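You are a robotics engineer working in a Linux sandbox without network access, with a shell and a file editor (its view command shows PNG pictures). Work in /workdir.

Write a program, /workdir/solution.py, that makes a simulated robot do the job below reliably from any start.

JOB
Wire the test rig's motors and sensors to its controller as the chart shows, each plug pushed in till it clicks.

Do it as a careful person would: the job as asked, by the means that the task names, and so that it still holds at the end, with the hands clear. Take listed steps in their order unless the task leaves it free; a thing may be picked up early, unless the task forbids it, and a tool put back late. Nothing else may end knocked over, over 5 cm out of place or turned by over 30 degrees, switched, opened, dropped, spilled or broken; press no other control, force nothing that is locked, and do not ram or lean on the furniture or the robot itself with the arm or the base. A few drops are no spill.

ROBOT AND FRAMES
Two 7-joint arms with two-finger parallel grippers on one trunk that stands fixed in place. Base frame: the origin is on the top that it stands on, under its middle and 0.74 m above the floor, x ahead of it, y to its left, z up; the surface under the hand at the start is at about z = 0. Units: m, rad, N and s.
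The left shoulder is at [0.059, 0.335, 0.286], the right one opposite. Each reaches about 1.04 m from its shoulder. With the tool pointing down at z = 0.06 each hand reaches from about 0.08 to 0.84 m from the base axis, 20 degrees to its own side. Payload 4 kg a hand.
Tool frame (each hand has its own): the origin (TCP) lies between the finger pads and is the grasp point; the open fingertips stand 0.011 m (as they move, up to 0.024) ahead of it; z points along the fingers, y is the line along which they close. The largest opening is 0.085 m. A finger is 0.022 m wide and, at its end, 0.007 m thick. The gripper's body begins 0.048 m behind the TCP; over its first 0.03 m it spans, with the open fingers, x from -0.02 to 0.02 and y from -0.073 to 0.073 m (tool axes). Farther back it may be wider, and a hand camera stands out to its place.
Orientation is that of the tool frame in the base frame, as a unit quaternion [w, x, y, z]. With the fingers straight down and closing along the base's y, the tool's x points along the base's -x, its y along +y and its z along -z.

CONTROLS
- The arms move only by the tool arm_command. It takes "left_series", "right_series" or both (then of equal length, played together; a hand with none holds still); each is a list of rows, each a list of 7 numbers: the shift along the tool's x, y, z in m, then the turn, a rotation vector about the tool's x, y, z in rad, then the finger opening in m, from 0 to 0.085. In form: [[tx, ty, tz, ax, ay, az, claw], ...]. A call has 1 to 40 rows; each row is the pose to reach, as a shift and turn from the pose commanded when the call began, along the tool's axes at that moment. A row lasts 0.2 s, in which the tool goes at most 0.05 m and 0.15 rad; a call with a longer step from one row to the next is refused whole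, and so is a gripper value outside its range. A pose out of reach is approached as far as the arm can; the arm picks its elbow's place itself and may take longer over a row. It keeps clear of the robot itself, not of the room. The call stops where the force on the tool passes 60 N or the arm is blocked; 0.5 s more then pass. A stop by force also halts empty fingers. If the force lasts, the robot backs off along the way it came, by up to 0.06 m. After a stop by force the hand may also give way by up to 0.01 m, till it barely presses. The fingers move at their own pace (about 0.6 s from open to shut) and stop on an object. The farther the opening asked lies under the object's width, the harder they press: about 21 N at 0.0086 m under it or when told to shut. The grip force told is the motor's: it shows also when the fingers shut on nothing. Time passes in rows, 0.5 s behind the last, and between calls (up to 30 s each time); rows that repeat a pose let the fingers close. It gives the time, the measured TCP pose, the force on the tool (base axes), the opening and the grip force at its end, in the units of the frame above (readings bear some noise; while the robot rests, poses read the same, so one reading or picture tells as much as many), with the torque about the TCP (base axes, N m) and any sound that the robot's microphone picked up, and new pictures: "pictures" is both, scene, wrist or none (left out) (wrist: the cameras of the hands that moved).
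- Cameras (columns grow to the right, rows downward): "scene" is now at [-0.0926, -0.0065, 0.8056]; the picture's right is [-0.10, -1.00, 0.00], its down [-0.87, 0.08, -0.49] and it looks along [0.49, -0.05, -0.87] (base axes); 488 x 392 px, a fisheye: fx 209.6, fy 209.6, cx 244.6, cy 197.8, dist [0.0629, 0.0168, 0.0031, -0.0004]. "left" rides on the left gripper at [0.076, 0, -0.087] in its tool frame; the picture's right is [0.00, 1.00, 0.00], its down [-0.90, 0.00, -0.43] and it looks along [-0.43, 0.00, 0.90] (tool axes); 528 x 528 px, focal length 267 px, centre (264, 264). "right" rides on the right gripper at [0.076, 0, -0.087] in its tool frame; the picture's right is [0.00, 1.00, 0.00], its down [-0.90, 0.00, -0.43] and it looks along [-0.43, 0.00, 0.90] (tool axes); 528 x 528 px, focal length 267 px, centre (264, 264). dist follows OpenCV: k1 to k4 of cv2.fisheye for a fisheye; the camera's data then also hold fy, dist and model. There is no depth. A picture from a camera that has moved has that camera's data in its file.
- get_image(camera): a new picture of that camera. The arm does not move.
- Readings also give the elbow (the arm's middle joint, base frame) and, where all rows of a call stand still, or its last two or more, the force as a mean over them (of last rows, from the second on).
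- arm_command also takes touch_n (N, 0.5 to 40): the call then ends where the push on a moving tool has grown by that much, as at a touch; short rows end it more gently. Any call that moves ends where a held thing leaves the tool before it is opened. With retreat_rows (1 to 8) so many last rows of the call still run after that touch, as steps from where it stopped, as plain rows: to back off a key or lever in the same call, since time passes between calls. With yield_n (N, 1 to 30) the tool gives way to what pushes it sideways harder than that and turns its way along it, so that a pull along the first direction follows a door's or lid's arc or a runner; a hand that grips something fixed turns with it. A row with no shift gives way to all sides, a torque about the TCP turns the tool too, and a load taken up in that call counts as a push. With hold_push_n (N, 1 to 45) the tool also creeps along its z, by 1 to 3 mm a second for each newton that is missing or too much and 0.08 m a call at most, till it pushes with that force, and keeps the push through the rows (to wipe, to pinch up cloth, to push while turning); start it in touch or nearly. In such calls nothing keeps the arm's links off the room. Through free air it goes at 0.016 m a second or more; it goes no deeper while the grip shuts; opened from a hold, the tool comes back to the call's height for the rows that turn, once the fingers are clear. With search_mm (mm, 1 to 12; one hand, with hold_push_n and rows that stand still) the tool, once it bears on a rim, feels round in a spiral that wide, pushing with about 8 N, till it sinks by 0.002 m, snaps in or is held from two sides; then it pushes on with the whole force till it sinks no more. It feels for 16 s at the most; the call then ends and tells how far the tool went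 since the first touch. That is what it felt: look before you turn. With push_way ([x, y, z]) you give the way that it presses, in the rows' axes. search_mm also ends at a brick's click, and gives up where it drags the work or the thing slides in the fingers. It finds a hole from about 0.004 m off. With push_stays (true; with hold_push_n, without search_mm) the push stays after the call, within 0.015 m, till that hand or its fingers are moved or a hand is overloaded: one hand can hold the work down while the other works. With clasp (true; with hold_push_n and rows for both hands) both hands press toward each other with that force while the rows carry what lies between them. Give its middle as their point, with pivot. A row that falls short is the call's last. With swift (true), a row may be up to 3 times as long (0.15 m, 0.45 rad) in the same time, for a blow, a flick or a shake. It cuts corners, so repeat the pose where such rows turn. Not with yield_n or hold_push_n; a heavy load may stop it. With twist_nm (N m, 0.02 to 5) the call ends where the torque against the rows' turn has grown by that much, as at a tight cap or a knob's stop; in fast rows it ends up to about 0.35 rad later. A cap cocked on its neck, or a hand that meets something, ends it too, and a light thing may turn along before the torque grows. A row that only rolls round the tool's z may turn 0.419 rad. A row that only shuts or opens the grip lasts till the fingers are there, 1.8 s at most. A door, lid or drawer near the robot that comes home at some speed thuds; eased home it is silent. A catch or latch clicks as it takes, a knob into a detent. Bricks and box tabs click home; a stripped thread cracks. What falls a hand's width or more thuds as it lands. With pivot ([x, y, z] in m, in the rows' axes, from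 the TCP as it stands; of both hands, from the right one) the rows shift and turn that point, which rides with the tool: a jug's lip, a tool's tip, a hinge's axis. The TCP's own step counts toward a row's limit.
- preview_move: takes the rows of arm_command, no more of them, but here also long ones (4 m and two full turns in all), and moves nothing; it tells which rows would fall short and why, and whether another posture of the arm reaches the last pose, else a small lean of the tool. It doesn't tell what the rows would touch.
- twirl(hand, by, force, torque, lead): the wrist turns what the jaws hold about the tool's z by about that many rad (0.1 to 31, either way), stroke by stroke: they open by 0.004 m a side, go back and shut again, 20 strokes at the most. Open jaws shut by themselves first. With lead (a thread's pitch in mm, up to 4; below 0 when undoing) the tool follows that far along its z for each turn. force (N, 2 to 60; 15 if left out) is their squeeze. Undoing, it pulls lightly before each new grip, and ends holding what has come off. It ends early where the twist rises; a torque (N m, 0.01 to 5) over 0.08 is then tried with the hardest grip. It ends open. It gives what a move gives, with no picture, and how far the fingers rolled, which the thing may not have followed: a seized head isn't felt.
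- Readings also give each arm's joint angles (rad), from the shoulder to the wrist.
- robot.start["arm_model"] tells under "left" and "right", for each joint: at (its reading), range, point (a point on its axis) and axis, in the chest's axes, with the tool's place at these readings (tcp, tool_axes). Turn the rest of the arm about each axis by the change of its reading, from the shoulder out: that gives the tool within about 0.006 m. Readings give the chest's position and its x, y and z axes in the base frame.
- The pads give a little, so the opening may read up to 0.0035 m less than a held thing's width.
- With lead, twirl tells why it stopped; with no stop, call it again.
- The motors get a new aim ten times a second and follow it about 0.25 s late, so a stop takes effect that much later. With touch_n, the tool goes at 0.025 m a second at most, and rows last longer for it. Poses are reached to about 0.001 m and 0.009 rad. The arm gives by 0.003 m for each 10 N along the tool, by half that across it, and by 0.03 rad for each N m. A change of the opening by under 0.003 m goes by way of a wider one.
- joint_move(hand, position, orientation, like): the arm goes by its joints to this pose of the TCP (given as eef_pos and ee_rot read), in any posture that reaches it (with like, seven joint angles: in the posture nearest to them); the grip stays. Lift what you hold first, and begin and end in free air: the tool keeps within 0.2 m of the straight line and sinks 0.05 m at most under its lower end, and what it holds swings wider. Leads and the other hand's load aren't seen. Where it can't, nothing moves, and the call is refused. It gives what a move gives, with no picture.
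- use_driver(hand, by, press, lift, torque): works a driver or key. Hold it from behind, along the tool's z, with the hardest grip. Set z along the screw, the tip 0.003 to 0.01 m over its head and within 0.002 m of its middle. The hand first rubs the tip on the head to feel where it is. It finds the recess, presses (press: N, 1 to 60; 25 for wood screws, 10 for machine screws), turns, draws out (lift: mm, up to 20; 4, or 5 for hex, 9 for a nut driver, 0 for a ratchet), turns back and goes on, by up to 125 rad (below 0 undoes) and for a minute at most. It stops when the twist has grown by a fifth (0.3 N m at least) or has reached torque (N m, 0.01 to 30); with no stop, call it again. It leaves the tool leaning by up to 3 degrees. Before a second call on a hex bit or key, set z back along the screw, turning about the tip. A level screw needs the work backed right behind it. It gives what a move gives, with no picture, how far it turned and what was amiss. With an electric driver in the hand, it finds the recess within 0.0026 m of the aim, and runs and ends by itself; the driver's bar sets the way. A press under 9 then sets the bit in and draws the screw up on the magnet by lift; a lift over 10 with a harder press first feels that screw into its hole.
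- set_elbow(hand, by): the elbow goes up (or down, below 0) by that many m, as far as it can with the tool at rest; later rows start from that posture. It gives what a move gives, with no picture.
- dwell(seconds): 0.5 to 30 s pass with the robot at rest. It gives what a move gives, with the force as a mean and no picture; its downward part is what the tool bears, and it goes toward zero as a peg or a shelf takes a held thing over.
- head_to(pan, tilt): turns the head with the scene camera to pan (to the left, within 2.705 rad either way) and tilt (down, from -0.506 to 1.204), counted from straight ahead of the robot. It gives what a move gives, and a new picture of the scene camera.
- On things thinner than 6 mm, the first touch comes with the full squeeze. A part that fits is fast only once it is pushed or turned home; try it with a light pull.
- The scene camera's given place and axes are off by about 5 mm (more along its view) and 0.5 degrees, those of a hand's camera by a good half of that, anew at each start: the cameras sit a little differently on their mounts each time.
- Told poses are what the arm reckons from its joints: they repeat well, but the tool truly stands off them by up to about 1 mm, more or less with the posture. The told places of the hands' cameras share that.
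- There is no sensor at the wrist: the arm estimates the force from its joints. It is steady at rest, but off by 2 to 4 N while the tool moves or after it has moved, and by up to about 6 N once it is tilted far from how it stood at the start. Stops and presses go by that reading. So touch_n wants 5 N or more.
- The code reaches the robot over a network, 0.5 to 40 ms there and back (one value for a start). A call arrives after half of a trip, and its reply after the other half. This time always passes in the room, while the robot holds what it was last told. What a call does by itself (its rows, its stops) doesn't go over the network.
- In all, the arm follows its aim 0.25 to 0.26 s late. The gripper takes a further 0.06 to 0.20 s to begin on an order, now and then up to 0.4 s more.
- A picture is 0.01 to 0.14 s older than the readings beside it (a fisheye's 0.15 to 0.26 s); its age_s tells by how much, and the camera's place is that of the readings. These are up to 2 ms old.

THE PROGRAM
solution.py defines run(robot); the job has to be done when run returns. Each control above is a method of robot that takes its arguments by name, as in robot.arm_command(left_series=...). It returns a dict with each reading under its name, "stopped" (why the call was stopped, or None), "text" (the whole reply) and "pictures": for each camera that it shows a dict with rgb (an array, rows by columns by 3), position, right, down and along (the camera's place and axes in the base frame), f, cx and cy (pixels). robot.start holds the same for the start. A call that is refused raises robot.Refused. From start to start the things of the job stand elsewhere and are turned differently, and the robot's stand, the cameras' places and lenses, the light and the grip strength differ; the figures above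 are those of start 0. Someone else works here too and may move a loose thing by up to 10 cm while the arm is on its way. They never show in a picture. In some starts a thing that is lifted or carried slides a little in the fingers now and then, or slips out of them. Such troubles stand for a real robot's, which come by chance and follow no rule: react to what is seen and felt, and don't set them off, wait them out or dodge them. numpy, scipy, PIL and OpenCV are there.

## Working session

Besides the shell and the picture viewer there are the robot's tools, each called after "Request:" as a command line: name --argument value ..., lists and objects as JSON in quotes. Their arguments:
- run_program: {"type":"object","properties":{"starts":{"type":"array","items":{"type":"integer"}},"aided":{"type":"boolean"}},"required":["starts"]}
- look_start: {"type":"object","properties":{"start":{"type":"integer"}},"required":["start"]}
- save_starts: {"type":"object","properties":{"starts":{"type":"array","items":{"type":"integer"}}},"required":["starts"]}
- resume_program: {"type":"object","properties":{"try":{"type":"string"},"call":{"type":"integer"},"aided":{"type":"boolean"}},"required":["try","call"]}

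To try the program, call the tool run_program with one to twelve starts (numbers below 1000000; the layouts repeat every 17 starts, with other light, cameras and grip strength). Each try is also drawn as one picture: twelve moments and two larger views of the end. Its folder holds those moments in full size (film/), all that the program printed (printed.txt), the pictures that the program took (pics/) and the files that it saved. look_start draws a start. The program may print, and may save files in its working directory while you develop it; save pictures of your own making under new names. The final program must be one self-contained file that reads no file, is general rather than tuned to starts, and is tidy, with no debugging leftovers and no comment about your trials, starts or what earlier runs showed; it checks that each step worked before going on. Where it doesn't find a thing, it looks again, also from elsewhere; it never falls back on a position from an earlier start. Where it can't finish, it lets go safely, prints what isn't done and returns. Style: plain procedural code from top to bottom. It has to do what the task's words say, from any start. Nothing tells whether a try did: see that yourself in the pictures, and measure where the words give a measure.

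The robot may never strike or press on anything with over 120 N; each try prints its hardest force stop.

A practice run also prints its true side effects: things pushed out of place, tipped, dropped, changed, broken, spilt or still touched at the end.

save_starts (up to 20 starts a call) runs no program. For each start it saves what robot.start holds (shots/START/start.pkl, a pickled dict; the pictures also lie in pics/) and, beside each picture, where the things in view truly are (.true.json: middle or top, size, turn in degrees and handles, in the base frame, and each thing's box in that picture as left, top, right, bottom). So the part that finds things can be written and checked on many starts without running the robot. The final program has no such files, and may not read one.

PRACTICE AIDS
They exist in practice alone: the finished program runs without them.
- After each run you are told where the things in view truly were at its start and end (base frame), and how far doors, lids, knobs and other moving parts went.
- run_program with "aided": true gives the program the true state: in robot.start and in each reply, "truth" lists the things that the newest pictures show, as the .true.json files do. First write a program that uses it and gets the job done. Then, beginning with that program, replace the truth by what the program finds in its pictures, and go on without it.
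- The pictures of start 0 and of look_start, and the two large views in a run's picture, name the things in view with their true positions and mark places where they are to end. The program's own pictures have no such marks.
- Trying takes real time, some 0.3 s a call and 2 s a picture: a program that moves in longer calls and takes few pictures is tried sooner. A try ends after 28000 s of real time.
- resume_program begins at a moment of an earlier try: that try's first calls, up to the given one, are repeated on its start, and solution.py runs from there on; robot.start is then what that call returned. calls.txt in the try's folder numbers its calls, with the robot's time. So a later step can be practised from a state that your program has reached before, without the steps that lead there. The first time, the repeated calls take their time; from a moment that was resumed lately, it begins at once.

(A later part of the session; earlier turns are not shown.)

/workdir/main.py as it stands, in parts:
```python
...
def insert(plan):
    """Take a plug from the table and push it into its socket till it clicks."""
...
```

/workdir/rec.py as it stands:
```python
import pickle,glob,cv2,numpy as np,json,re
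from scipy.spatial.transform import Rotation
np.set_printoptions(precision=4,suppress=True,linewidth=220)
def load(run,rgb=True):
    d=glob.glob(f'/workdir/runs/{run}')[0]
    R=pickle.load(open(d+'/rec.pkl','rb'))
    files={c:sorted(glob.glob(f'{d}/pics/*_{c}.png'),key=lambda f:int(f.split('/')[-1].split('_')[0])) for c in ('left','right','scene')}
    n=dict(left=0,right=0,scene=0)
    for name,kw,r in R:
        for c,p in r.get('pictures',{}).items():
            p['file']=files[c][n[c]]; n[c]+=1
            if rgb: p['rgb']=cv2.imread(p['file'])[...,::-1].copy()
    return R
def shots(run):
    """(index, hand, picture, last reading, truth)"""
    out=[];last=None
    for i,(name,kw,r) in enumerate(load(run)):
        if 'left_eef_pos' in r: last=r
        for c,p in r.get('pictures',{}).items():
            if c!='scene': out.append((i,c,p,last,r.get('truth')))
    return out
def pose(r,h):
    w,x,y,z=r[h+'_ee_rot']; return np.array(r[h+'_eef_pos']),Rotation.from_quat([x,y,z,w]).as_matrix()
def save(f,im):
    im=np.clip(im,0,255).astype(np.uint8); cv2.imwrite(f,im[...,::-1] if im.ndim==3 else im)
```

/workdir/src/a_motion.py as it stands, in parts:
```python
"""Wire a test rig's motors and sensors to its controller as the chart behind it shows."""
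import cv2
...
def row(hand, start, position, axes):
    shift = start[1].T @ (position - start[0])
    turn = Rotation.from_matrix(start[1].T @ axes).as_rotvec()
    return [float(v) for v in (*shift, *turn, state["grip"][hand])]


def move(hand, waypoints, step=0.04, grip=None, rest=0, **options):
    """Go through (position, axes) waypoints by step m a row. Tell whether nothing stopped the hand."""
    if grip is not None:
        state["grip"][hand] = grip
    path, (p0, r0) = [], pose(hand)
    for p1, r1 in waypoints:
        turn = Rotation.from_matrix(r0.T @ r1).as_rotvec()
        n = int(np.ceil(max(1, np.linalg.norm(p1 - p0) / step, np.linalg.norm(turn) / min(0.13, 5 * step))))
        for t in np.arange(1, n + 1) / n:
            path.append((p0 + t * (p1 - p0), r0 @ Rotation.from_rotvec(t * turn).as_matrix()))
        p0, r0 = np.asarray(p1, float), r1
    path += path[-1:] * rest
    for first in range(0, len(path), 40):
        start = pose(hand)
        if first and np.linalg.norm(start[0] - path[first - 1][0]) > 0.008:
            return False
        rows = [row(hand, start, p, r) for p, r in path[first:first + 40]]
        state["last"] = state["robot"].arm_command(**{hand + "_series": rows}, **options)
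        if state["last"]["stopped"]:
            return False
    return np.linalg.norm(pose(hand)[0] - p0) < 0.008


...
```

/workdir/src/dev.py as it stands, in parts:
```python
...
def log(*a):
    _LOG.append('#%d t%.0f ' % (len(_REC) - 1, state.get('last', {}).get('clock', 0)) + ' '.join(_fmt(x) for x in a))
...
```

```bash
cd /workdir; for s in 12 0; do echo == $s; grep -v -E 'would_reach|look_closely|let_go|push_in|find_' runs/007_start$s/log.txt | sed 's/{at://; s/sure:[0-9.]*}//; s/take \[.*->/take/; s/arm_command //' | cut -c1-210 | head -75; done
```

```text
== 12
#4 REFUSED joint_move it found no way there; nothing moved
#27 preview_move stopped=None | every row is in reach
#27 t65 PLAN insert left [ 0.4147 -0.2372  0.0065] yaw:-1.4044  pitch 0.0800 0.0000 socket -0.2013 cost 0.1553 None None
#32 t78 take {at:[ 0.4131 -0.2393  0.0065] yaw:-1.4194 sure:0.9867}
#35 t84 slid -0.0005 mouth [ 0.0013 -0.      0.036 ]
#40 stopped=None | heard: snap
#40 t91 end True [ 0.0003 -0.0003  0.0004] [-10.1   1.7   1.6]
#48 preview_move stopped=None | every row is in reach
#48 t107 PLAN shift right [0.3574 0.232  0.0065] yaw:0.9967  pitch 0.4200 -0.3300 socket -0.0674 cost 0.7850 [ 1.816   5.1374 21.6933 21.6828  5.489  18.6828 21.6933 21.7139 21.6795] {at:[0.2134 0.232  0.0065] 
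#54 t117 take {at:[0.356  0.233  0.0065] yaw:0.9967 sure:1.0000}
#63 preview_move stopped=None | every row is in reach
#63 t134 PLAN insert right [0.2095 0.235  0.0065] yaw:1.4958  pitch 0.0800 0.0000 socket -0.0674 cost 0.0000 [ 6.1046 21.6861 21.6954 21.6954  1.7355 21.6861  7.6748 21.6722 21.6743] None
#71 t149 take {at:[0.2087 0.2359 0.0065] yaw:1.5258 sure:0.9486}
#74 t154 slid 0.0001 mouth [0.0014 0.     0.036 ]
#79 stopped=None | heard: snap
#79 t161 end True [ 0.0002  0.     -0.    ] [-11.1  -3.3   4.7]
#86 preview_move stopped=None | every row is in reach
#86 t167 PLAN insert right [0.3115 0.2719 0.0065] yaw:1.4494  pitch 0.0800 0.0000 socket 0.1840 cost 1.4056 None None
#91 t179 take {at:[0.3113 0.2719 0.0065] yaw:1.4494 sure:0.9165}
#94 t184 slid -0.0017 mouth [ 0.0021 -0.001   0.036 ]
#100 stopped=stopped in row 3 (right hand): it sank and bears again, or is held from two sides; the commanded pose is now the measured one | the right tool went since the first touch: [0.0035, -0.0015, 0.0001] 
#100 t196 end True [ 0.0007 -0.0008  0.0002] [ 0.3 -0.1  0.3]
#108 preview_move stopped=None | every row is in reach
#108 t211 PLAN insert left [ 0.271  -0.0614  0.0065] yaw:-1.4494  pitch 0.0800 0.0000 socket 0.0650 cost 0.0000 [21.4957 21.5156 20.7626 21.5156  1.4323 21.5093 21.5093] None
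#113 t220 take {at:[ 0.2699 -0.0634  0.0065] yaw:-1.4944 sure:0.9989}
#116 t226 slid -0.0005 mouth [ 0.004  -0.0011  0.036 ]
#121 stopped=None | heard: snap
#121 t232 end True [0.     0.0002 0.0003] [-12.   -1.9   1.9]
#128 preview_move stopped=None | every row is in reach
#128 t239 PLAN insert left [ 0.1378 -0.0893  0.0065] yaw:-1.7371  pitch 0.0800 0.0000 socket -0.1355 cost 1.9829 None None
#134 t249 take {at:[ 0.1369 -0.0918  0.0065] yaw:-1.7221 sure:0.9999}
#137 t255 slid -0.0001 mouth [ 0.0034 -0.0005  0.036 ]
#140 stopped=None | heard: snap
#140 t261 end True [ 0.0008 -0.0006 -0.0001] [-8.9 -1.4  1.7]
#148 preview_move stopped=None | every row is in reach
#148 t274 PLAN insert right [0.202  0.3358 0.0065] yaw:1.5708  pitch 0.0800 0.0000 socket -0.0343 cost 0.2054 [21.2232 21.2749 21.2232  1.2628 21.2749] None
#154 t285 take {at:[0.1993 0.3356 0.0065] yaw:1.5708 sure:0.9646}
#157 t290 slid -0.0003 mouth [ 0.002  -0.0005  0.036 ]
#162 stopped=None | heard: snap
#162 t297 end True [0.0001 0.0002 0.0002] [-8.3 -3.2  4.9]
#170 preview_move stopped=None | every row is in reach
#170 t309 PLAN insert left [ 0.2197 -0.1859  0.0065] yaw:-1.6771  pitch 0.0800 0.0000 socket -0.2666 cost 1.8463 None None
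#176 t319 take {at:[ 0.219  -0.1875  0.0065] yaw:-1.6771 sure:1.0000}
#179 t325 slid -0.0003 mouth [ 0.0047 -0.0001  0.036 ]
#181 stopped=None | heard: snap
#181 t330 end True [ 0.0002 -0.0003  0.0003] [-10.8   1.8   1.2]
#189 preview_move stopped=None | every row is in reach
#189 t344 PLAN insert right [0.2743 0.2272 0.0065] yaw:1.3744  pitch 0.0800 0.0000 socket -0.0012 cost 0.0000 [18.      1.5092 21.    ] None
#194 t353 take {at:[0.2707 0.228  0.0065] yaw:1.4344 sure:0.9606}
#197 t358 slid -0.0023 mouth [ 0.0035 -0.001   0.036 ]
#200 stopped=stopped in row 12 (right hand): the force on the tool changed by as much as was asked; the commanded pose now lies on the row's line, as far along as the tool got | stopped in row 12 (right hand): 
#201 stopped=stopped in row 3 (right hand): it sank and bears again, or is held from two sides; the commanded pose is now the measured one | the right tool went since the first touch: [0.0047, -0.0003, 0.0005] 
#201 t370 end True [0.0029 0.0001 0.0004] [-2.5  0.7 -0.2]
#209 preview_move stopped=None | every row is in reach
#209 t390 PLAN shift left [0.2343 0.11   0.002 ] yaw:-1.3098 cable:True} pitch 0.0000 0.0000 socket 0.0319 cost 2.9426 None {at:[ 0.2254 -0.0818  0.0065] yaw:-1.5620}
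#215 t399 take {at:[0.2343 0.11   0.002 ] yaw:-1.3098 cable:True}
#225 preview_move stopped=None | every row is in reach
#225 t418 PLAN shift right [0.2314 0.3062 0.002 ] yaw:1.5573 cable:True} pitch 0.0000 0.0000 socket 0.2642 cost 2.6507 None {at:[0.3022 0.196  0.0065] yaw:0.6006}
#230 t429 take {at:[0.2294 0.3063 0.002 ] yaw:1.4973 cable:True}
#240 preview_move stopped=None | every row is in reach
#240 t447 PLAN insert left [0.2998 0.1984 0.0065] yaw:0.6190  pitch 0.0000 0.0000 socket 0.2642 cost 1.8163 None None
#245 t456 take {at:[0.301  0.1997 0.0065] yaw:0.6040 sure:0.9499}
#248 t460 slid -0.0001 mouth [ 0.0048 -0.001   0.036 ]
#253 stopped=None | heard: snap
#253 t467 end True [ 0.0007 -0.0001  0.0002] [-11.1  -4.9   2.9]
#260 preview_move stopped=None | every row is in reach
#260 t474 PLAN insert left [0.2725 0.0001 0.0065] yaw:-1.6008  pitch 0.0800 0.0000 socket 0.0319 cost 0.4000 [0.9072] None
#265 t484 take {at:[ 0.2699 -0.004   0.0065] yaw:-1.5708 sure:0.9859}
#268 t489 slid -0.0007 mouth [ 0.0062 -0.0006  0.036 ]
#270 stopped=stopped in row 12 (left hand): the force on the tool changed by as much as was asked; the commanded pose now lies on the row's line, as far along as the tool got | stopped in row 12 (left hand): th
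#271 stopped=stopped in row 3 (left hand): it sank and bears again, or is held from two sides; the commanded pose is now the measured one | the left tool went since the first touch: [0.0065, -0.0004, -0.0025] |
#271 t501 end True [ 0.0052  0.0002 -0.002 ] [-2.1 -0.9  1.2]
#278 t513 real time 1316.8165 cpu 54.8318
== 0
#4 REFUSED joint_move it found no way there; nothing moved
#5 REFUSED joint_move it found no way there; nothing moved
#10 REFUSED joint_move it found no way there; nothing moved
#32 preview_move stopped=None | every row is in reach
#32 t79 PLAN insert right [0.2832 0.1833 0.0065] yaw:1.6158  pitch 0.0800 0.0000 socket 0.1838 cost 0.8267 None None
#37 t87 take {at:[0.282  0.1824 0.0065] yaw:1.6308 sure:0.9932}
#40 t93 slid -0.0021 mouth [ 0.0007 -0.      0.036 ]
#46 stopped=stopped in row 3 (right hand): it sank and bears again, or is held from two sides; the commanded pose is now the measured one | the right tool went since the first touch: [0.003, -0.0011, 0.0] | hea
#46 t104 end True [ 0.0007 -0.0011 -0.0002] [-1.7  0.5 -0.7]
#54 preview_move stopped=None | every row is in reach
#54 t119 PLAN insert left [ 0.282  -0.2031  0.0065] yaw:-1.2994  pitch 0.3000 0.0000 socket 0.0649 cost 0.2200 [21.6964 21.6655 12.6243 21.6964 21.7548 14.7142 21.6486 21.6486  1.6328] None
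#59 t128 take {at:[ 0.2799 -0.2047  0.0065] yaw:-1.3444 sure:1.0000}
#62 t133 slid 0.0001 mouth [-0.     -0.0005  0.036 ]
#65 stopped=stopped in row 12 (left hand): the force on the tool changed by as much as was asked; the commanded pose now lies on the row's line, as far along as the tool got | heard: snap | stopped in row 12 (l
#65 t138 end True [-0.0004 -0.0002 -0.0001] [-2.9  0.4 -0.3]
#72 preview_move stopped=None | every row is in reach
#72 t144 PLAN insert left [ 0.2418 -0.2523  0.0065] yaw:-1.6008  pitch 0.0800 0.0000 socket -0.2009 cost 1.7481 None None
#80 t158 take {at:[ 0.24   -0.2546  0.0065] yaw:-1.5708 sure:1.0000}
#83 t164 slid 0.0001 mouth [-0.    -0.001  0.036]
#88 stopped=stopped in row 3 (left hand): it sank and bears again, or is held from two sides; the commanded pose is now the measured one | the left tool went since the first touch: [0.004, 0.0005, 0.0] | heard:
#88 t172 end True [0.0001 0.001  0.0003] [-1.1  0.   1.1]
#96 preview_move stopped=None | every row is in reach
#96 t186 PLAN insert right [0.2427 0.15   0.0065] yaw:1.4194  pitch 0.0800 0.0000 socket -0.0674 cost 0.3214 [21.5094 21.5094 21.5023 21.413  21.5023 21.1779  1.2429] None
#103 t196 take {at:[0.2414 0.1488 0.0065] yaw:1.4344 sure:1.0000}
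#106 t201 slid 0.0003 mouth [0.0007 0.     0.036 ]
#111 stopped=None | heard: snap
#111 t208 end True [ 0.0001 -0.0001 -0.    ] [-11.2  -1.1   2.1]
#118 preview_move stopped=None | every row is in reach
#118 t214 PLAN insert right [0.2223 0.2514 0.0065] yaw:1.6008  pitch 0.0800 0.0000 socket 0.2645 cost 1.8531 None None
#123 t224 take {at:[0.2212 0.2504 0.0065] yaw:1.5858 sure:1.0000}
#126 t230 slid 0.0003 mouth [ 0.0007 -0.0005  0.036 ]
#131 stopped=None | heard: snap
#131 t236 end True [-0.0007 -0.0002  0.0005] [-9.6 -3.3  0.9]
#139 preview_move stopped=None | every row is in reach
#139 t251 PLAN insert left [ 0.2142 -0.1275  0.0065] yaw:-1.5108  pitch 0.0800 0.0000 socket 0.0314 cost 0.0000 [21.2692 21.2353 21.2353  1.3841 21.2692] None
#144 t261 take {at:[ 0.2129 -0.1301  0.0065] yaw:-1.5258 sure:1.0000}
#147 t266 slid 0.0003 mouth [ 0.0006 -0.      0.036 ]
#151 stopped=None | heard: snap
#151 t272 end True [0.0003 0.0004 0.0002] [-10.8   0.1   2.5]
#158 preview_move stopped=None | every row is in reach
#158 t278 PLAN insert left [ 0.1044 -0.1809  0.0065] yaw:-1.7071  pitch 0.0800 0.0000 socket -0.1356 cost 1.9510 None None
#163 t288 take {at:[ 0.1024 -0.1845  0.0065] yaw:-1.6921 sure:1.0000}
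#166 t294 slid 0.0001 mouth [ 0.0013 -0.001   0.036 ]
#171 stopped=None | heard: snap
#171 t300 end True [-0.0002  0.0006 -0.0002] [-9.3  2.9  2. ]
#179 preview_move stopped=None | every row is in reach
#179 t314 PLAN insert right [0.1806 0.198  0.0065] yaw:1.5258  pitch 0.0800 0.0000 socket -0.0345 cost 0.0000 [21.     21.      1.0801] None
#186 t325 take {at:[0.1801 0.1962 0.0065] yaw:1.5408 sure:0.9989}
#189 t331 slid 0.0001 mouth [0.0021 0.     0.036 ]
#194 stopped=None | heard: snap
#194 t337 end True [ 0.0005 -0.      0.0001] [-11.3   0.5   4.2]
#202 preview_move stopped=None | every row is in reach
#202 t350 PLAN shift left [ 0.1908 -0.3426  0.0065] yaw:-1.4658  pitch 0.0800 -0.1700 socket -0.2663 cost 2.4384 None {at:[ 0.2088 -0.3786  0.0065] yaw:-1.3277}
#207 t360 take {at:[ 0.1889 -0.3433  0.0065] yaw:-1.4808 sure:1.0000}
#216 preview_move stopped=None | every row is in reach
#216 t372 PLAN insert left [ 0.2115 -0.3771  0.0065] yaw:-1.3444  pitch 0.0800 0.0000 socket -0.2663 cost 1.8598 None None
#221 t381 take {at:[ 0.2093 -0.3792  0.0065] yaw:-1.3294 sure:0.9788}
#224 t386 slid -0.0001 mouth [ 0.002 -0.     0.036]
#230 stopped=None | the left tool went since the first touch: [0.0571, -0.0044, -0.0004] | heard: snap
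#230 t404 end True [ 0.0537 -0.0044 -0.0003] [-10.4   0.    1. ]
#243 preview_move stopped=None | every row is in reach
#243 t422 PLAN shift left [0.303  0.2327 0.002 ] yaw:0.3313 cable:True} pitch 0.0000 0.0000 socket -0.0674 cost 1.0008 None {at:[0.4242 0.3936 0.0065] yaw:0.8861}
#245 t427 take None
#255 preview_move stopped=None | every row is in reach
#255 t441 PLAN shift left [0.303 0.232 0.002] yaw:0.3463 cable:True} pitch 0.0000 0.0000 socket -0.0674 cost 1.3568 None {at:[0.4239 0.3936 0.0065] yaw:0.8901}
#257 t447 take None
#267 preview_move stopped=None | every row is in reach
#267 t461 PLAN shift left [0.3033 0.2323 0.002 ] yaw:0.3463 cable:True} pitch 0.0000 0.0000 socket -0.0674 cost 1.5894 None {at:[0.4242 0.3939 0.0065] yaw:0.8901}
#269 t466 take None
#280 preview_move stopped=None | every row is in reach
#280 t485 PLAN shift right [0.1077 0.0117 0.0065] yaw:1.9935  pitch 0.1800 0.1700 socket 0.1838 cost 1.7673 None {at:[0.1437 0.0297 0.0065] yaw:1.4636}
#285 t497 take {at:[0.1055 0.011  0.0065] yaw:2.0085 sure:0.9580}
#300 preview_move stopped=None | every row is in reach
#300 t520 PLAN insert right [0.1446 0.0276 0.0065] yaw:1.7671  pitch 0.0800 0.0000 socket 0.1838 cost 1.8370 None None
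#308 t532 take {at:[0.1433 0.0281 0.0065] yaw:1.7671 sure:0.9725}
```

View /workdir/runs/007_start12/film.png

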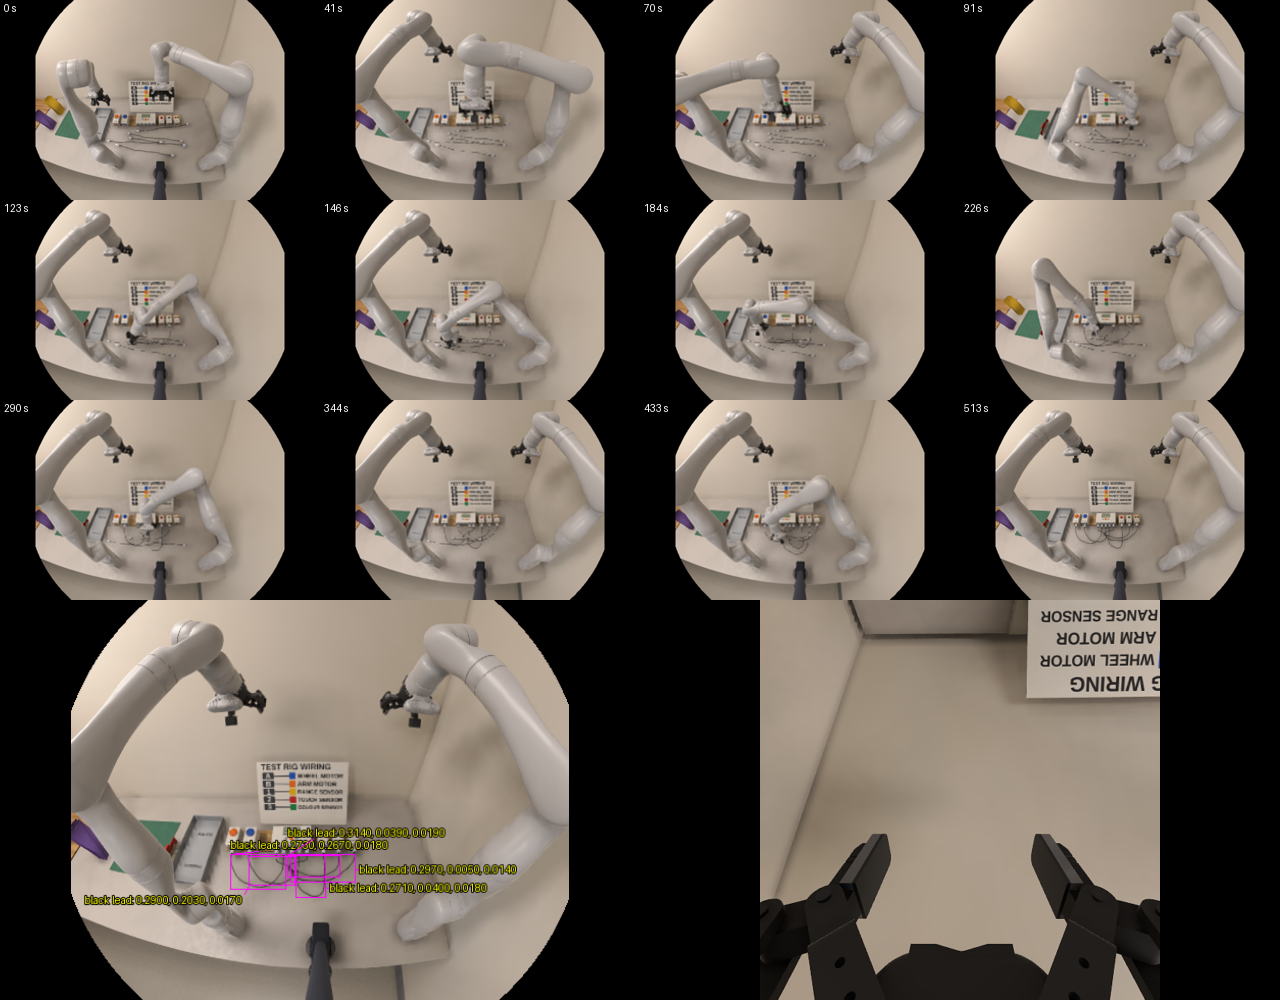

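```bash
cd /workdir; cat > tmp/lg.py <<'E'
import sys,re; sys.path.insert(0,'/workdir')
from rec import *
run=sys.argv[1]; a=int(sys.argv[2]) if len(sys.argv)>2 else 0; b=int(sys.argv[3]) if len(sys.argv)>3 else 9999
R=load(run,False); L=[]
last=None
for i,(n,kw,r) in enumerate(R):
    for t in r.get('truth') or []:
        if t['name']=='test rig':
            c=(t['centre'][0],t['centre'][1],t['yaw'])
            if last is None or abs(c[0]-last[0])+abs(c[1]-last[1])>0.0015: L.append((i,'#%d RIG %s'%(i,c))); last=c
for l in open(glob.glob(f'/workdir/runs/{run}')[0]+'/log.txt'):
    l=l.rstrip(); m=re.match(r'#(\d+)',l)
    if not m: L.append((9998,l)); continue
    if re.search('would_reach|look_closely|let_go|push_in|find_|every row is in reach|take .*-> {',l): continue
    l=re.sub(r'take \[.*->','take',l)
    for x,y in (('{at:',''),('arm_command ',''),('stopped=None | ',''),(' None None',''),('the force on the tool changed by as much as was asked; the commanded pose now lies on the row\'s line, as far along as the tool got','TOUCH'),('it sank and bears again, or is held from two sides; the commanded pose is now the measured one','SANK'),('stopped=stopped in ',''),('tool went since the first touch','went')): l=l.replace(x,y)
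    l=re.sub(r'\| stopped in row.*','',l); l=re.sub(r' sure:[0-9.]*}','',l); l=re.sub(r'(\.\d\d\d)\d',r'\1',l) if 'PLAN' in l else l; l=re.sub(r'  +',' ',l)
    l=re.sub(r'(\d\d?\.\d)\d\d(?=[ \]].*(None|\[.*yaw))',r'\1',l) if 0 else l
    L.append((int(m.group(1)),l[:200]))
for i,l in sorted(L,key=lambda x:x[0]):
    if a<=i<=b: print(l)
E
python tmp/lg.py 007_start1 | grep -v REFUSED; python tmp/lg.py 007_start10 0 260 | grep -v REFUSED;  python tmp/lg.py 007_start12 | grep RIG
```

```text
#0 RIG (0.448, 0.024, -91.0)
#30 t64 PLAN shift right [0.347 0.236 0.006] yaw:1.585 pitch 0.080 -0.330 socket 0.184 cost 1.124 None [0.293 0.326 0.006] yaw:1.803}
#38 t76 take None
#42 t80 PLAN insert right [0.310 0.239 0.006] yaw:1.585 pitch 0.080 0.000 socket 0.184 cost 1.328
#51 t100 slid 0.0001 mouth [-0. -0. 0.036]
#56 row 12 (right hand): TOUCH 
#57 row 3 (right hand): SANK | the right went: [0.0048, 0.0003, 0.0005] | heard: snap 
#57 t113 end True [0.0013 0.0006 0.0005] [-2.8 -0.2 1. ]
#65 t129 PLAN insert left [ 0.303 -0.152 0.006] yaw:-1.284 pitch 0.080 0.000 socket 0.065 cost 0.000 [21.859 21.857 21.828 21.828 21.825 21.859 1.991 21.825 19.702] None
#73 t142 slid 0.0001 mouth [-0.0006 0.0015 0.036 ]
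#78 heard: snap
#78 t149 end True [ 0.0009 -0.0002 -0.0001] [-10.2 0.6 4.5]
#85 t155 PLAN insert left [ 0.276 -0.238 0.006] yaw:-1.570 pitch 0.080 0.000 socket -0.199 cost 1.829
#93 t173 slid -0.0001 mouth [-0.0007 -0. 0.036 ]
#98 row 12 (left hand): TOUCH | heard: snap 
#98 t179 end True [-0.0003 0.0001 -0.0004] [ 1.7 -1.5 -1.5]
#106 t193 PLAN insert right [0.275 0.197 0.006] yaw:1.404 pitch 0.080 0.000 socket -0.066 cost 0.000 [21.705 18.279 14.353 21.718 21.705 4.980 20.616] None
#115 t208 slid -0.0003 mouth [ 0.0007 -0. 0.036 ]
#120 heard: snap
#120 t215 end True [0.0002 0.0006 0.0003] [-12. 2.6 4.6]
#127 t221 PLAN insert right [0.188 0.174 0.006] yaw:1.480 pitch 0.080 0.000 socket 0.264 cost 1.901
#136 t238 slid -0.0003 mouth [ 0.0007 -0.0005 0.036 ]
#142 row 3 (right hand): SANK | the right went: [0.0046, -0.0015, -0.0001] | heard: snap 
#142 t250 end True [ 0.0007 -0.0011 0.0001] [1.1 3.7 3. ]
#150 t262 PLAN insert left [ 0.201 -0.066 0.006] yaw:-1.677 pitch 0.080 0.000 socket 0.032 cost 0.392 [21.322 21.292 21.322 1.28 21.292] None
#158 t276 slid -0.0003 mouth [0.0007 0.001 0.036 ]
#160 heard: snap
#160 t281 end True [0.0008 0.0003 0. ] [-9.6 1.8 3.7]
#167 t287 PLAN insert left [ 0.188 -0.142 0.006] yaw:-1.645 pitch 0.080 0.000 socket -0.134 cost 1.909
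#175 t302 slid -0.0003 mouth [-0. -0. 0.036]
#180 row 12 (left hand): TOUCH 
#181 row 3 (left hand): SANK | the left went: [0.0046, 0.0006, 0.0007] | heard: snap 
#181 t315 end True [0.002 0.0011 0.0008] [-0.5 0.1 0. ]
#189 t326 PLAN insert right [0.250 0.265 0.006] yaw:1.510 pitch 0.080 0.000 socket -0.033 cost 0.133 [ 1.103 12.346 18.686] None
#197 t340 slid -0.0001 mouth [ 0.0007 -0. 0.036 ]
#202 row 9 (right hand): TOUCH 
#203 row 3 (right hand): SANK | the right went: [0.015, 0.0001, -0.0012] | heard: snap 
#203 t352 end True [ 0.0027 0.0008 -0.0023] [-2.3 2.5 2.1]
#216 t371 real time 906.2555 cpu 43.6238
#6 RIG (0.41, -0.094, -89.0)
#28 t74 PLAN insert left [ 0.276 -0.396 0.006] yaw:-1.570 pitch 0.180 0.000 socket -0.200 cost 0.594
#38 t96 slid -0.0005 mouth [-0.0008 -0.001 0.036 ]
#44 row 3 (left hand): SANK | the left went: [0.0034, 0.0024, -0.0001] | heard: snap 
#44 t111 end True [0.0008 0.0023 0.0002] [-1.1 0.5 -0.6]
#52 t126 PLAN shift right [ 0.272 -0.102 0.002 ] yaw:0.998 cable:True} pitch 0.000 0.000 socket -0.065 cost 0.966 [21.878 21.943 21.734 21.943 21.934 21.934 5.123 21.878 21.734] [0.258 0.022 0.006] ya
#66 t154 PLAN insert left [0.309 0.000 0.006] yaw:0.860 pitch 0.420 0.000 socket -0.065 cost 0.402 [ 2.293 21.897 21.794 21.888 21.766 21.888 21.897 18.794 21.766] None
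#74 t166 slid 0.0003 mouth [-0.0023 -0.0004 0.036 ]
#80 row 3 (left hand): SANK | the left went: [0.004, 0.0001, 0.0] | heard: snap 
#80 t175 end True [ 0.0027 -0.0006 0.0002] [-0.6 0.4 -0.4]
#87 t181 PLAN insert left [ 0.148 -0.180 0.006] yaw:-2.023 pitch 0.080 0.000 socket -0.134 cost 1.633
#95 t201 slid -0.0001 mouth [-0.0007 -0.0015 0.036 ]
#99 row 3 (left hand): SANK | the left went: [0.003, 0.0013, -0.0002] | heard: snap 
#99 t213 end True [0.0003 0.0017 0.0001] [-0.4 -0.7 -0.5]
#107 t226 PLAN shift right [0.229 0.086 0.002 ] yaw:1.280 cable:True} pitch 0.000 0.000 socket -0.032 cost 0.790 [21.608 21.551 4.968 7.551 1.837 21.608 21.521] [0.220 0.096 0.006] yaw:1.574}
#121 t245 PLAN insert right [0.225 0.096 0.006] yaw:1.389 pitch 0.080 0.000 socket -0.032 cost 0.000 [ 1.603 21.606 21.611 8.540 7.614 21.606 21.524] None
#129 t260 slid 0.0001 mouth [0.0021 0. 0.036 ]
#134 heard: snap
#134 t267 end True [ 0.0008 -0.0003 -0.0002] [-11.8 -0.1 1.7]
#141 t273 PLAN insert right [0.138 0.201 0.006] yaw:1.540 pitch 0.080 0.000 socket 0.185 cost 2.033
#149 t289 slid -0.0005 mouth [ 0.0014 -0.0005 0.036 ]
#152 heard: snap
#152 t294 end True [0.0003 0.0004 0.0001] [-8.5 -2.9 2. ]
#160 t307 PLAN shift left [ 0.118 -0.241 0.006] yaw:-1.662 pitch 0.080 0 socket 0.066 cost 0.450 [12.060 4.272 18.581 21.241 5.598] [ 0.100 -0.205 0.006] yaw:-1.974}
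#161 left hand out of reach, approached as far as the arm can: row 20 (row 20: the arm would meet the other arm; short by 0.017 m and 0.035 rad)
#161 t312 take None
#164 t315 PLAN shift left [ 0.120 -0.192 0.002 ] yaw:-1.695 cable:True} pitch 0.000 0.000 socket 0.066 cost 0.790 [12.483 21.259 18.871 4.312 5.530] [ 0.099 -0.204 0.006] yaw:-1.962}
#178 t339 PLAN insert left [ 0.097 -0.205 0.006] yaw:-1.933 pitch 0.080 0.000 socket 0.066 cost 0.000 [ 1.379 21.282 15.086 19.573 6.730] None
#186 t357 slid -0.0001 mouth [-0.0007 -0.0005 0.036 ]
#191 heard: snap
#191 t364 end True [ 0.0011 -0.0003 0.0003] [-9.9 1.6 2.8]
#199 t376 PLAN shift right [0.280 0.052 0.002 ] yaw:1.508 cable:True} pitch 0.000 0.000 socket 0.266 cost 1.825 None [0.223 0.179 0.006] yaw:1.840}
#216 t400 PLAN insert right [0.229 0.179 0.006] yaw:1.887 pitch 0.080 0.000 socket 0.266 cost 1.103
#224 t417 slid -0.0003 mouth [ 0.0021 -0.0005 0.036 ]
#229 heard: snap
#229 t424 end True [-0.0004 -0.0002 0.0001] [-8.5 -4. 0.4]
#234 RIG (0.412, -0.094, -89.0)
#237 t438 PLAN shift left [ 0.289 -0.195 0.006] yaw:-1.299 pitch 0.080 0.170 socket 0.033 cost 0.535 [19.700 21. 1.180] [ 0.109 -0.123 0.006] yaw:-2.534}
#243 heard: pop
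#251 t463 PLAN insert left [ 0.109 -0.127 0.006] yaw:-2.960 pitch 0.080 0.000 socket 0.033 cost 0.000 [21. 1.439 9.598 21. ] None
#259 t485 slid -0.0003 mouth [ 0.0007 -0.0015 0.036 ]
#1 RIG (0.448, 0.132, -88.0)
#43 RIG (0.449, 0.131, -87.0)
#183 RIG (0.451, 0.131, -87.0)
#258 RIG (0.453, 0.132, -87.0)
```

```bash
cd /workdir && wc -l src/*.py && cat src/a_motion.py src/b_camera.py
```

```text
  120 src/a_motion.py
   92 src/b_camera.py
  176 src/c_rig.py
  140 src/d_leads.py
   48 src/dev.py
  236 src/e_plan.py
  320 src/f_skills.py
 1132 total
"""Wire a test rig's motors and sensors to its controller as the chart behind it shows."""
import cv2
import numpy as np
from scipy.ndimage import map_coordinates, maximum_filter, median_filter
from scipy.optimize import linear_sum_assignment
from scipy.sparse import csr_matrix
from scipy.sparse.csgraph import dijkstra
from scipy.spatial.transform import Rotation

HANDS = ("left", "right")
SIDE = {"left": 1.0, "right": -1.0}
OTHER = {"left": "right", "right": "left"}
UP = np.array([0.0, 0.0, 1.0])

# The hand, in m.
OPEN = 0.085
TIP = 0.0245
WRIST = 0.3095
CAMERA = np.array([0.076, 0.0, -0.087])
EDGE_BIAS = np.array([0.0011, 0.0, 0.0019])
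HAND_OUTLINE = np.array([[sx * x, sy * y, TIP - back] for sx in (-1, 1) for sy in (-1, 1) for x, y, back in (
    (0.011, 0.019, 0.0), (0.011, 0.025, 0.01), (0.011, 0.032, 0.03), (0.018, 0.048, 0.042), (0.018, 0.054, 0.055),
    (0.018, 0.060, 0.07), (0.018, 0.067, 0.085), (0.04, 0.04, 0.10))] + [[0.10, y, -0.075] for y in (-0.03, 0.03)])
WRIST_OUTLINE = np.array([[0.045 * np.cos(a), 0.045 * np.sin(a), z] for a in np.arange(8) * np.pi / 4 for z in (-0.15, -0.33)])
PICK_GAP = 0.023
RELEASE_GAP = 0.021
CABLE_GAP = 0.013
PITCHES = (0.08, 0.0, 0.18, 0.3, 0.42)
CARRY_Z = 0.08
STAND_OFF = 0.036

# The rig and its leads, in m.
RIG_LENGTH = 0.62
RIG_HEIGHT = 0.072
SOCKET_Z = 0.036
BODY = np.array([0.024, 0.015, 0.013])
NOSE = 0.0125
BOOT = 0.010
BOOT_RADIUS = 0.004
CABLE = 0.403
NO_WAY = 12.0

state = {}


# ---------------------------------------------------------------- moving

def heading(yaw):
    return np.array([np.cos(yaw), np.sin(yaw), 0.0])


def leftward(yaw):
    return heading(yaw + np.pi / 2)


def wrap(angle):
    return (angle + np.pi) % (2 * np.pi) - np.pi


def tool(yaw=0.0, pitch=0.0, roll=0.0):
    """Tool axes: fingers down, camera behind them as seen along yaw, tips swung ahead by pitch."""
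    return Rotation.from_euler("ZYX", [yaw, -pitch, roll]).as_matrix() @ np.diag([-1.0, 1.0, -1.0])


def pose(hand):
    w, x, y, z = state["last"][hand + "_ee_rot"]
    return np.array(state["last"][hand + "_eef_pos"], float), Rotation.from_quat([x, y, z, w]).as_matrix()


def gap(hand):
    return state["last"][hand + "_finger_gap"]


def row(hand, start, position, axes):
    shift = start[1].T @ (position - start[0])
    turn = Rotation.from_matrix(start[1].T @ axes).as_rotvec()
    return [float(v) for v in (*shift, *turn, state["grip"][hand])]


def move(hand, waypoints, step=0.04, grip=None, rest=0, **options):
    """Go through (position, axes) waypoints by step m a row. Tell whether nothing stopped the hand."""
    if grip is not None:
        state["grip"][hand] = grip
    path, (p0, r0) = [], pose(hand)
    for p1, r1 in waypoints:
        turn = Rotation.from_matrix(r0.T @ r1).as_rotvec()
        n = int(np.ceil(max(1, np.linalg.norm(p1 - p0) / step, np.linalg.norm(turn) / min(0.13, 5 * step))))
        for t in np.arange(1, n + 1) / n:
            path.append((p0 + t * (p1 - p0), r0 @ Rotation.from_rotvec(t * turn).as_matrix()))
        p0, r0 = np.asarray(p1, float), r1
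    path += path[-1:] * rest
    for first in range(0, len(path), 40):
        start = pose(hand)
        if first and np.linalg.norm(start[0] - path[first - 1][0]) > 0.008:
            return False
        rows = [row(hand, start, p, r) for p, r in path[first:first + 40]]
        state["last"] = state["robot"].arm_command(**{hand + "_series": rows}, **options)
        if state["last"]["stopped"]:
            return False
    return np.linalg.norm(pose(hand)[0] - p0) < 0.008


def settle(hand, position, axes, tolerance=0.0004):
    """Work off what friction in the joints has left of a move."""
    for _ in range(3):
        p, r = pose(hand)
        if np.linalg.norm(position - p) < tolerance and Rotation.from_matrix(r.T @ axes).magnitude() < 0.012:
            return
        move(hand, [(position, axes)], step=0.01)


def set_grip(hand, opening):
    move(hand, [pose(hand)], grip=opening)


def swing(hand, position, axes, like):
    x, y, z, w = Rotation.from_matrix(axes).as_quat()
    state["last"] = state["robot"].joint_move(hand=hand, position=[float(v) for v in position],
                                              orientation=[float(v) for v in (w, x, y, z)], like=like)


# ---------------------------------------------------------------- cameras

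def project(view, points):
    """Pixel (column, row) of points, with pixel middles at whole numbers."""
    local = (np.asarray(points, float) - view["position"]) @ view["axes"].T
    return view["f"] * local[..., :2] / np.maximum(local[..., 2:], 1e-3) + view["centre"]


def meet(view, pixels, point, normal):
    """Where the sight lines through pixels meet a plane."""
    flat = (np.asarray(pixels, float) - view["centre"]) / view["f"]
    rays = flat @ view["axes"][:2] + view["axes"][2]
    return view["position"] + rays * ((point - view["position"]) @ normal / (rays @ normal))[..., None]


def at_height(view, points, z):
    """Slide points along their sight lines to the height z."""
    rays = np.asarray(points, float) - view["position"]
    return view["position"] + rays * ((z - view["position"][2]) / rays[..., 2])[..., None]


def sample(view, points):
    """Colours seen at a 2-D array of points, and whether each lies in the picture short of the fingertips."""
    pixels = project(view, points).astype(np.float32)
    colours = cv2.remap(view["rgb"], pixels[..., 0], pixels[..., 1], cv2.INTER_LINEAR)
    free = (pixels.min(-1) >= 0) & (pixels[..., 0] <= view["rgb"].shape[1] - 1) & (pixels[..., 1] < view["tip_row"])
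    return colours, free


def grid(origin, first, first_steps, second, second_steps):
    return origin + first_steps[:, None, None] * first + second_steps[None, :, None] * second


def look(hand):
    """Take a picture with a hand's camera, and place the camera by the hand's pose."""
    picture = state["robot"].get_image(camera=hand)["pictures"][hand]
    position, axes = pose(hand)
    view = {"rgb": picture["rgb"].astype(np.float32), "f": picture["f"],
            "centre": np.array([picture["cx"], picture["cy"]]) - 0.5,
            "axes": np.array([picture["right"], picture["down"], picture["along"]], float),
            "position": position + axes @ state["mount"][hand], "tcp": position, "tool": axes}
    ahead = TIP - (TIP - 0.011) * (gap(hand) / OPEN) ** 2
    view["tip_row"] = project(view, position + axes @ [0.011, 0.0, ahead])[1] - 3
    return view


def find_mount(views):
    """The camera's place on the hand, from the edges of the open fingers in its pictures."""
    light = np.max([view["rgb"].mean(2) for view in views], 0)
    light = cv2.GaussianBlur(np.minimum(light, np.median(light[:250])), (0, 0), 0.7)
    edge, outward = [], []
    for side in (-1, 1):
        for t in np.linspace(0, 1, 10):
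            edge += [[-0.011, side * OPEN / 2, -0.018 + 0.026 * t], [-0.009 + 0.016 * t, side * OPEN / 2, 0.011],
                     [0.011, side * (OPEN / 2 + 0.002 + 0.005 * t), 0.011]]
            outward += [[0, -side, 0], [0, -side, 0], [0, 0, 1]]
    edge, outward = np.array(edge), np.array(outward, float)
    camera = dict(views[0], position=np.zeros(3), axes=views[0]["axes"] @ views[0]["tool"])
    mount = CAMERA + EDGE_BIAS
    for step, n, width in ((0.001, 8, 0.0012), (0.0003, 4, 0.0006), (0.0001, 4, 0.0005)):
        trials = mount + step * (np.indices([2 * n + 1] * 3).reshape(3, -1).T - n)
        out, inside = (project(camera, edge + s * width * outward - trials[:, None]).T[::-1] for s in (1, -1))
        contrast = map_coordinates(light, out, order=1) - map_coordinates(light, inside, order=1)
        mount = trials[np.sqrt(np.clip(contrast, 0, None)).sum(0).argmax()]
    return mount - EDGE_BIAS


def table_map(view, middle, half, cell, z, yaw=0.0):
    """A patch of the table from above: how dark and how blue each cell is against the bare table."""
    steps = [np.arange(-round(h / cell), round(h / cell) + 1) * cell for h in half]
    points = grid(np.array([middle[0], middle[1], z]), heading(yaw), steps[0], leftward(yaw), steps[1])
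    colours, seen = sample(view, points)
    colours = colours + 2.0
    open_table = seen & ~hidden_by_rig(view, points)
    ground = np.median(colours[open_table if open_table.any() else ~open_table], 0)
    small = (max(2, int(half[1] / 0.003)), max(2, int(half[0] / 0.003)))
    for spread, low, high in ((0.07, 0.6, 1.4), (0.045, 0.8, 1.2), (0.035, 0.88, 1.12)):
        ratio = colours / ground
        light = ratio.mean(2)
        bare = open_table & (light > low) & (light < high) & (np.ptp(ratio, axis=2) < spread * light + 0.02)
        weighted = np.dstack([colours, np.ones_like(light)]) * bare[..., None]
        weighted = cv2.resize(weighted.astype(np.float32), small, interpolation=cv2.INTER_AREA)
        weighted = cv2.GaussianBlur(weighted, (0, 0), 2.0) + 0.01 * cv2.GaussianBlur(weighted, (0, 0), 10)
        weighted = cv2.resize(weighted, light.shape[::-1])
        ground = (weighted[..., :3] + 1e-6 * ground) / (weighted[..., 3:] + 1e-6)
    ratio = (colours / ground).astype(np.float32)
    light = ratio.mean(2)
    return {"view": view, "points": points, "cell": cell, "yaw": yaw, "seen": seen, "open": open_table,
            "light": np.where(seen, light, 1), "dark": np.clip((0.78 - light) / 0.38, 0, 1) * seen,
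            "blue": np.clip(ratio[..., 2] - ratio[..., 0], -0.08, 0.25) * seen}
```

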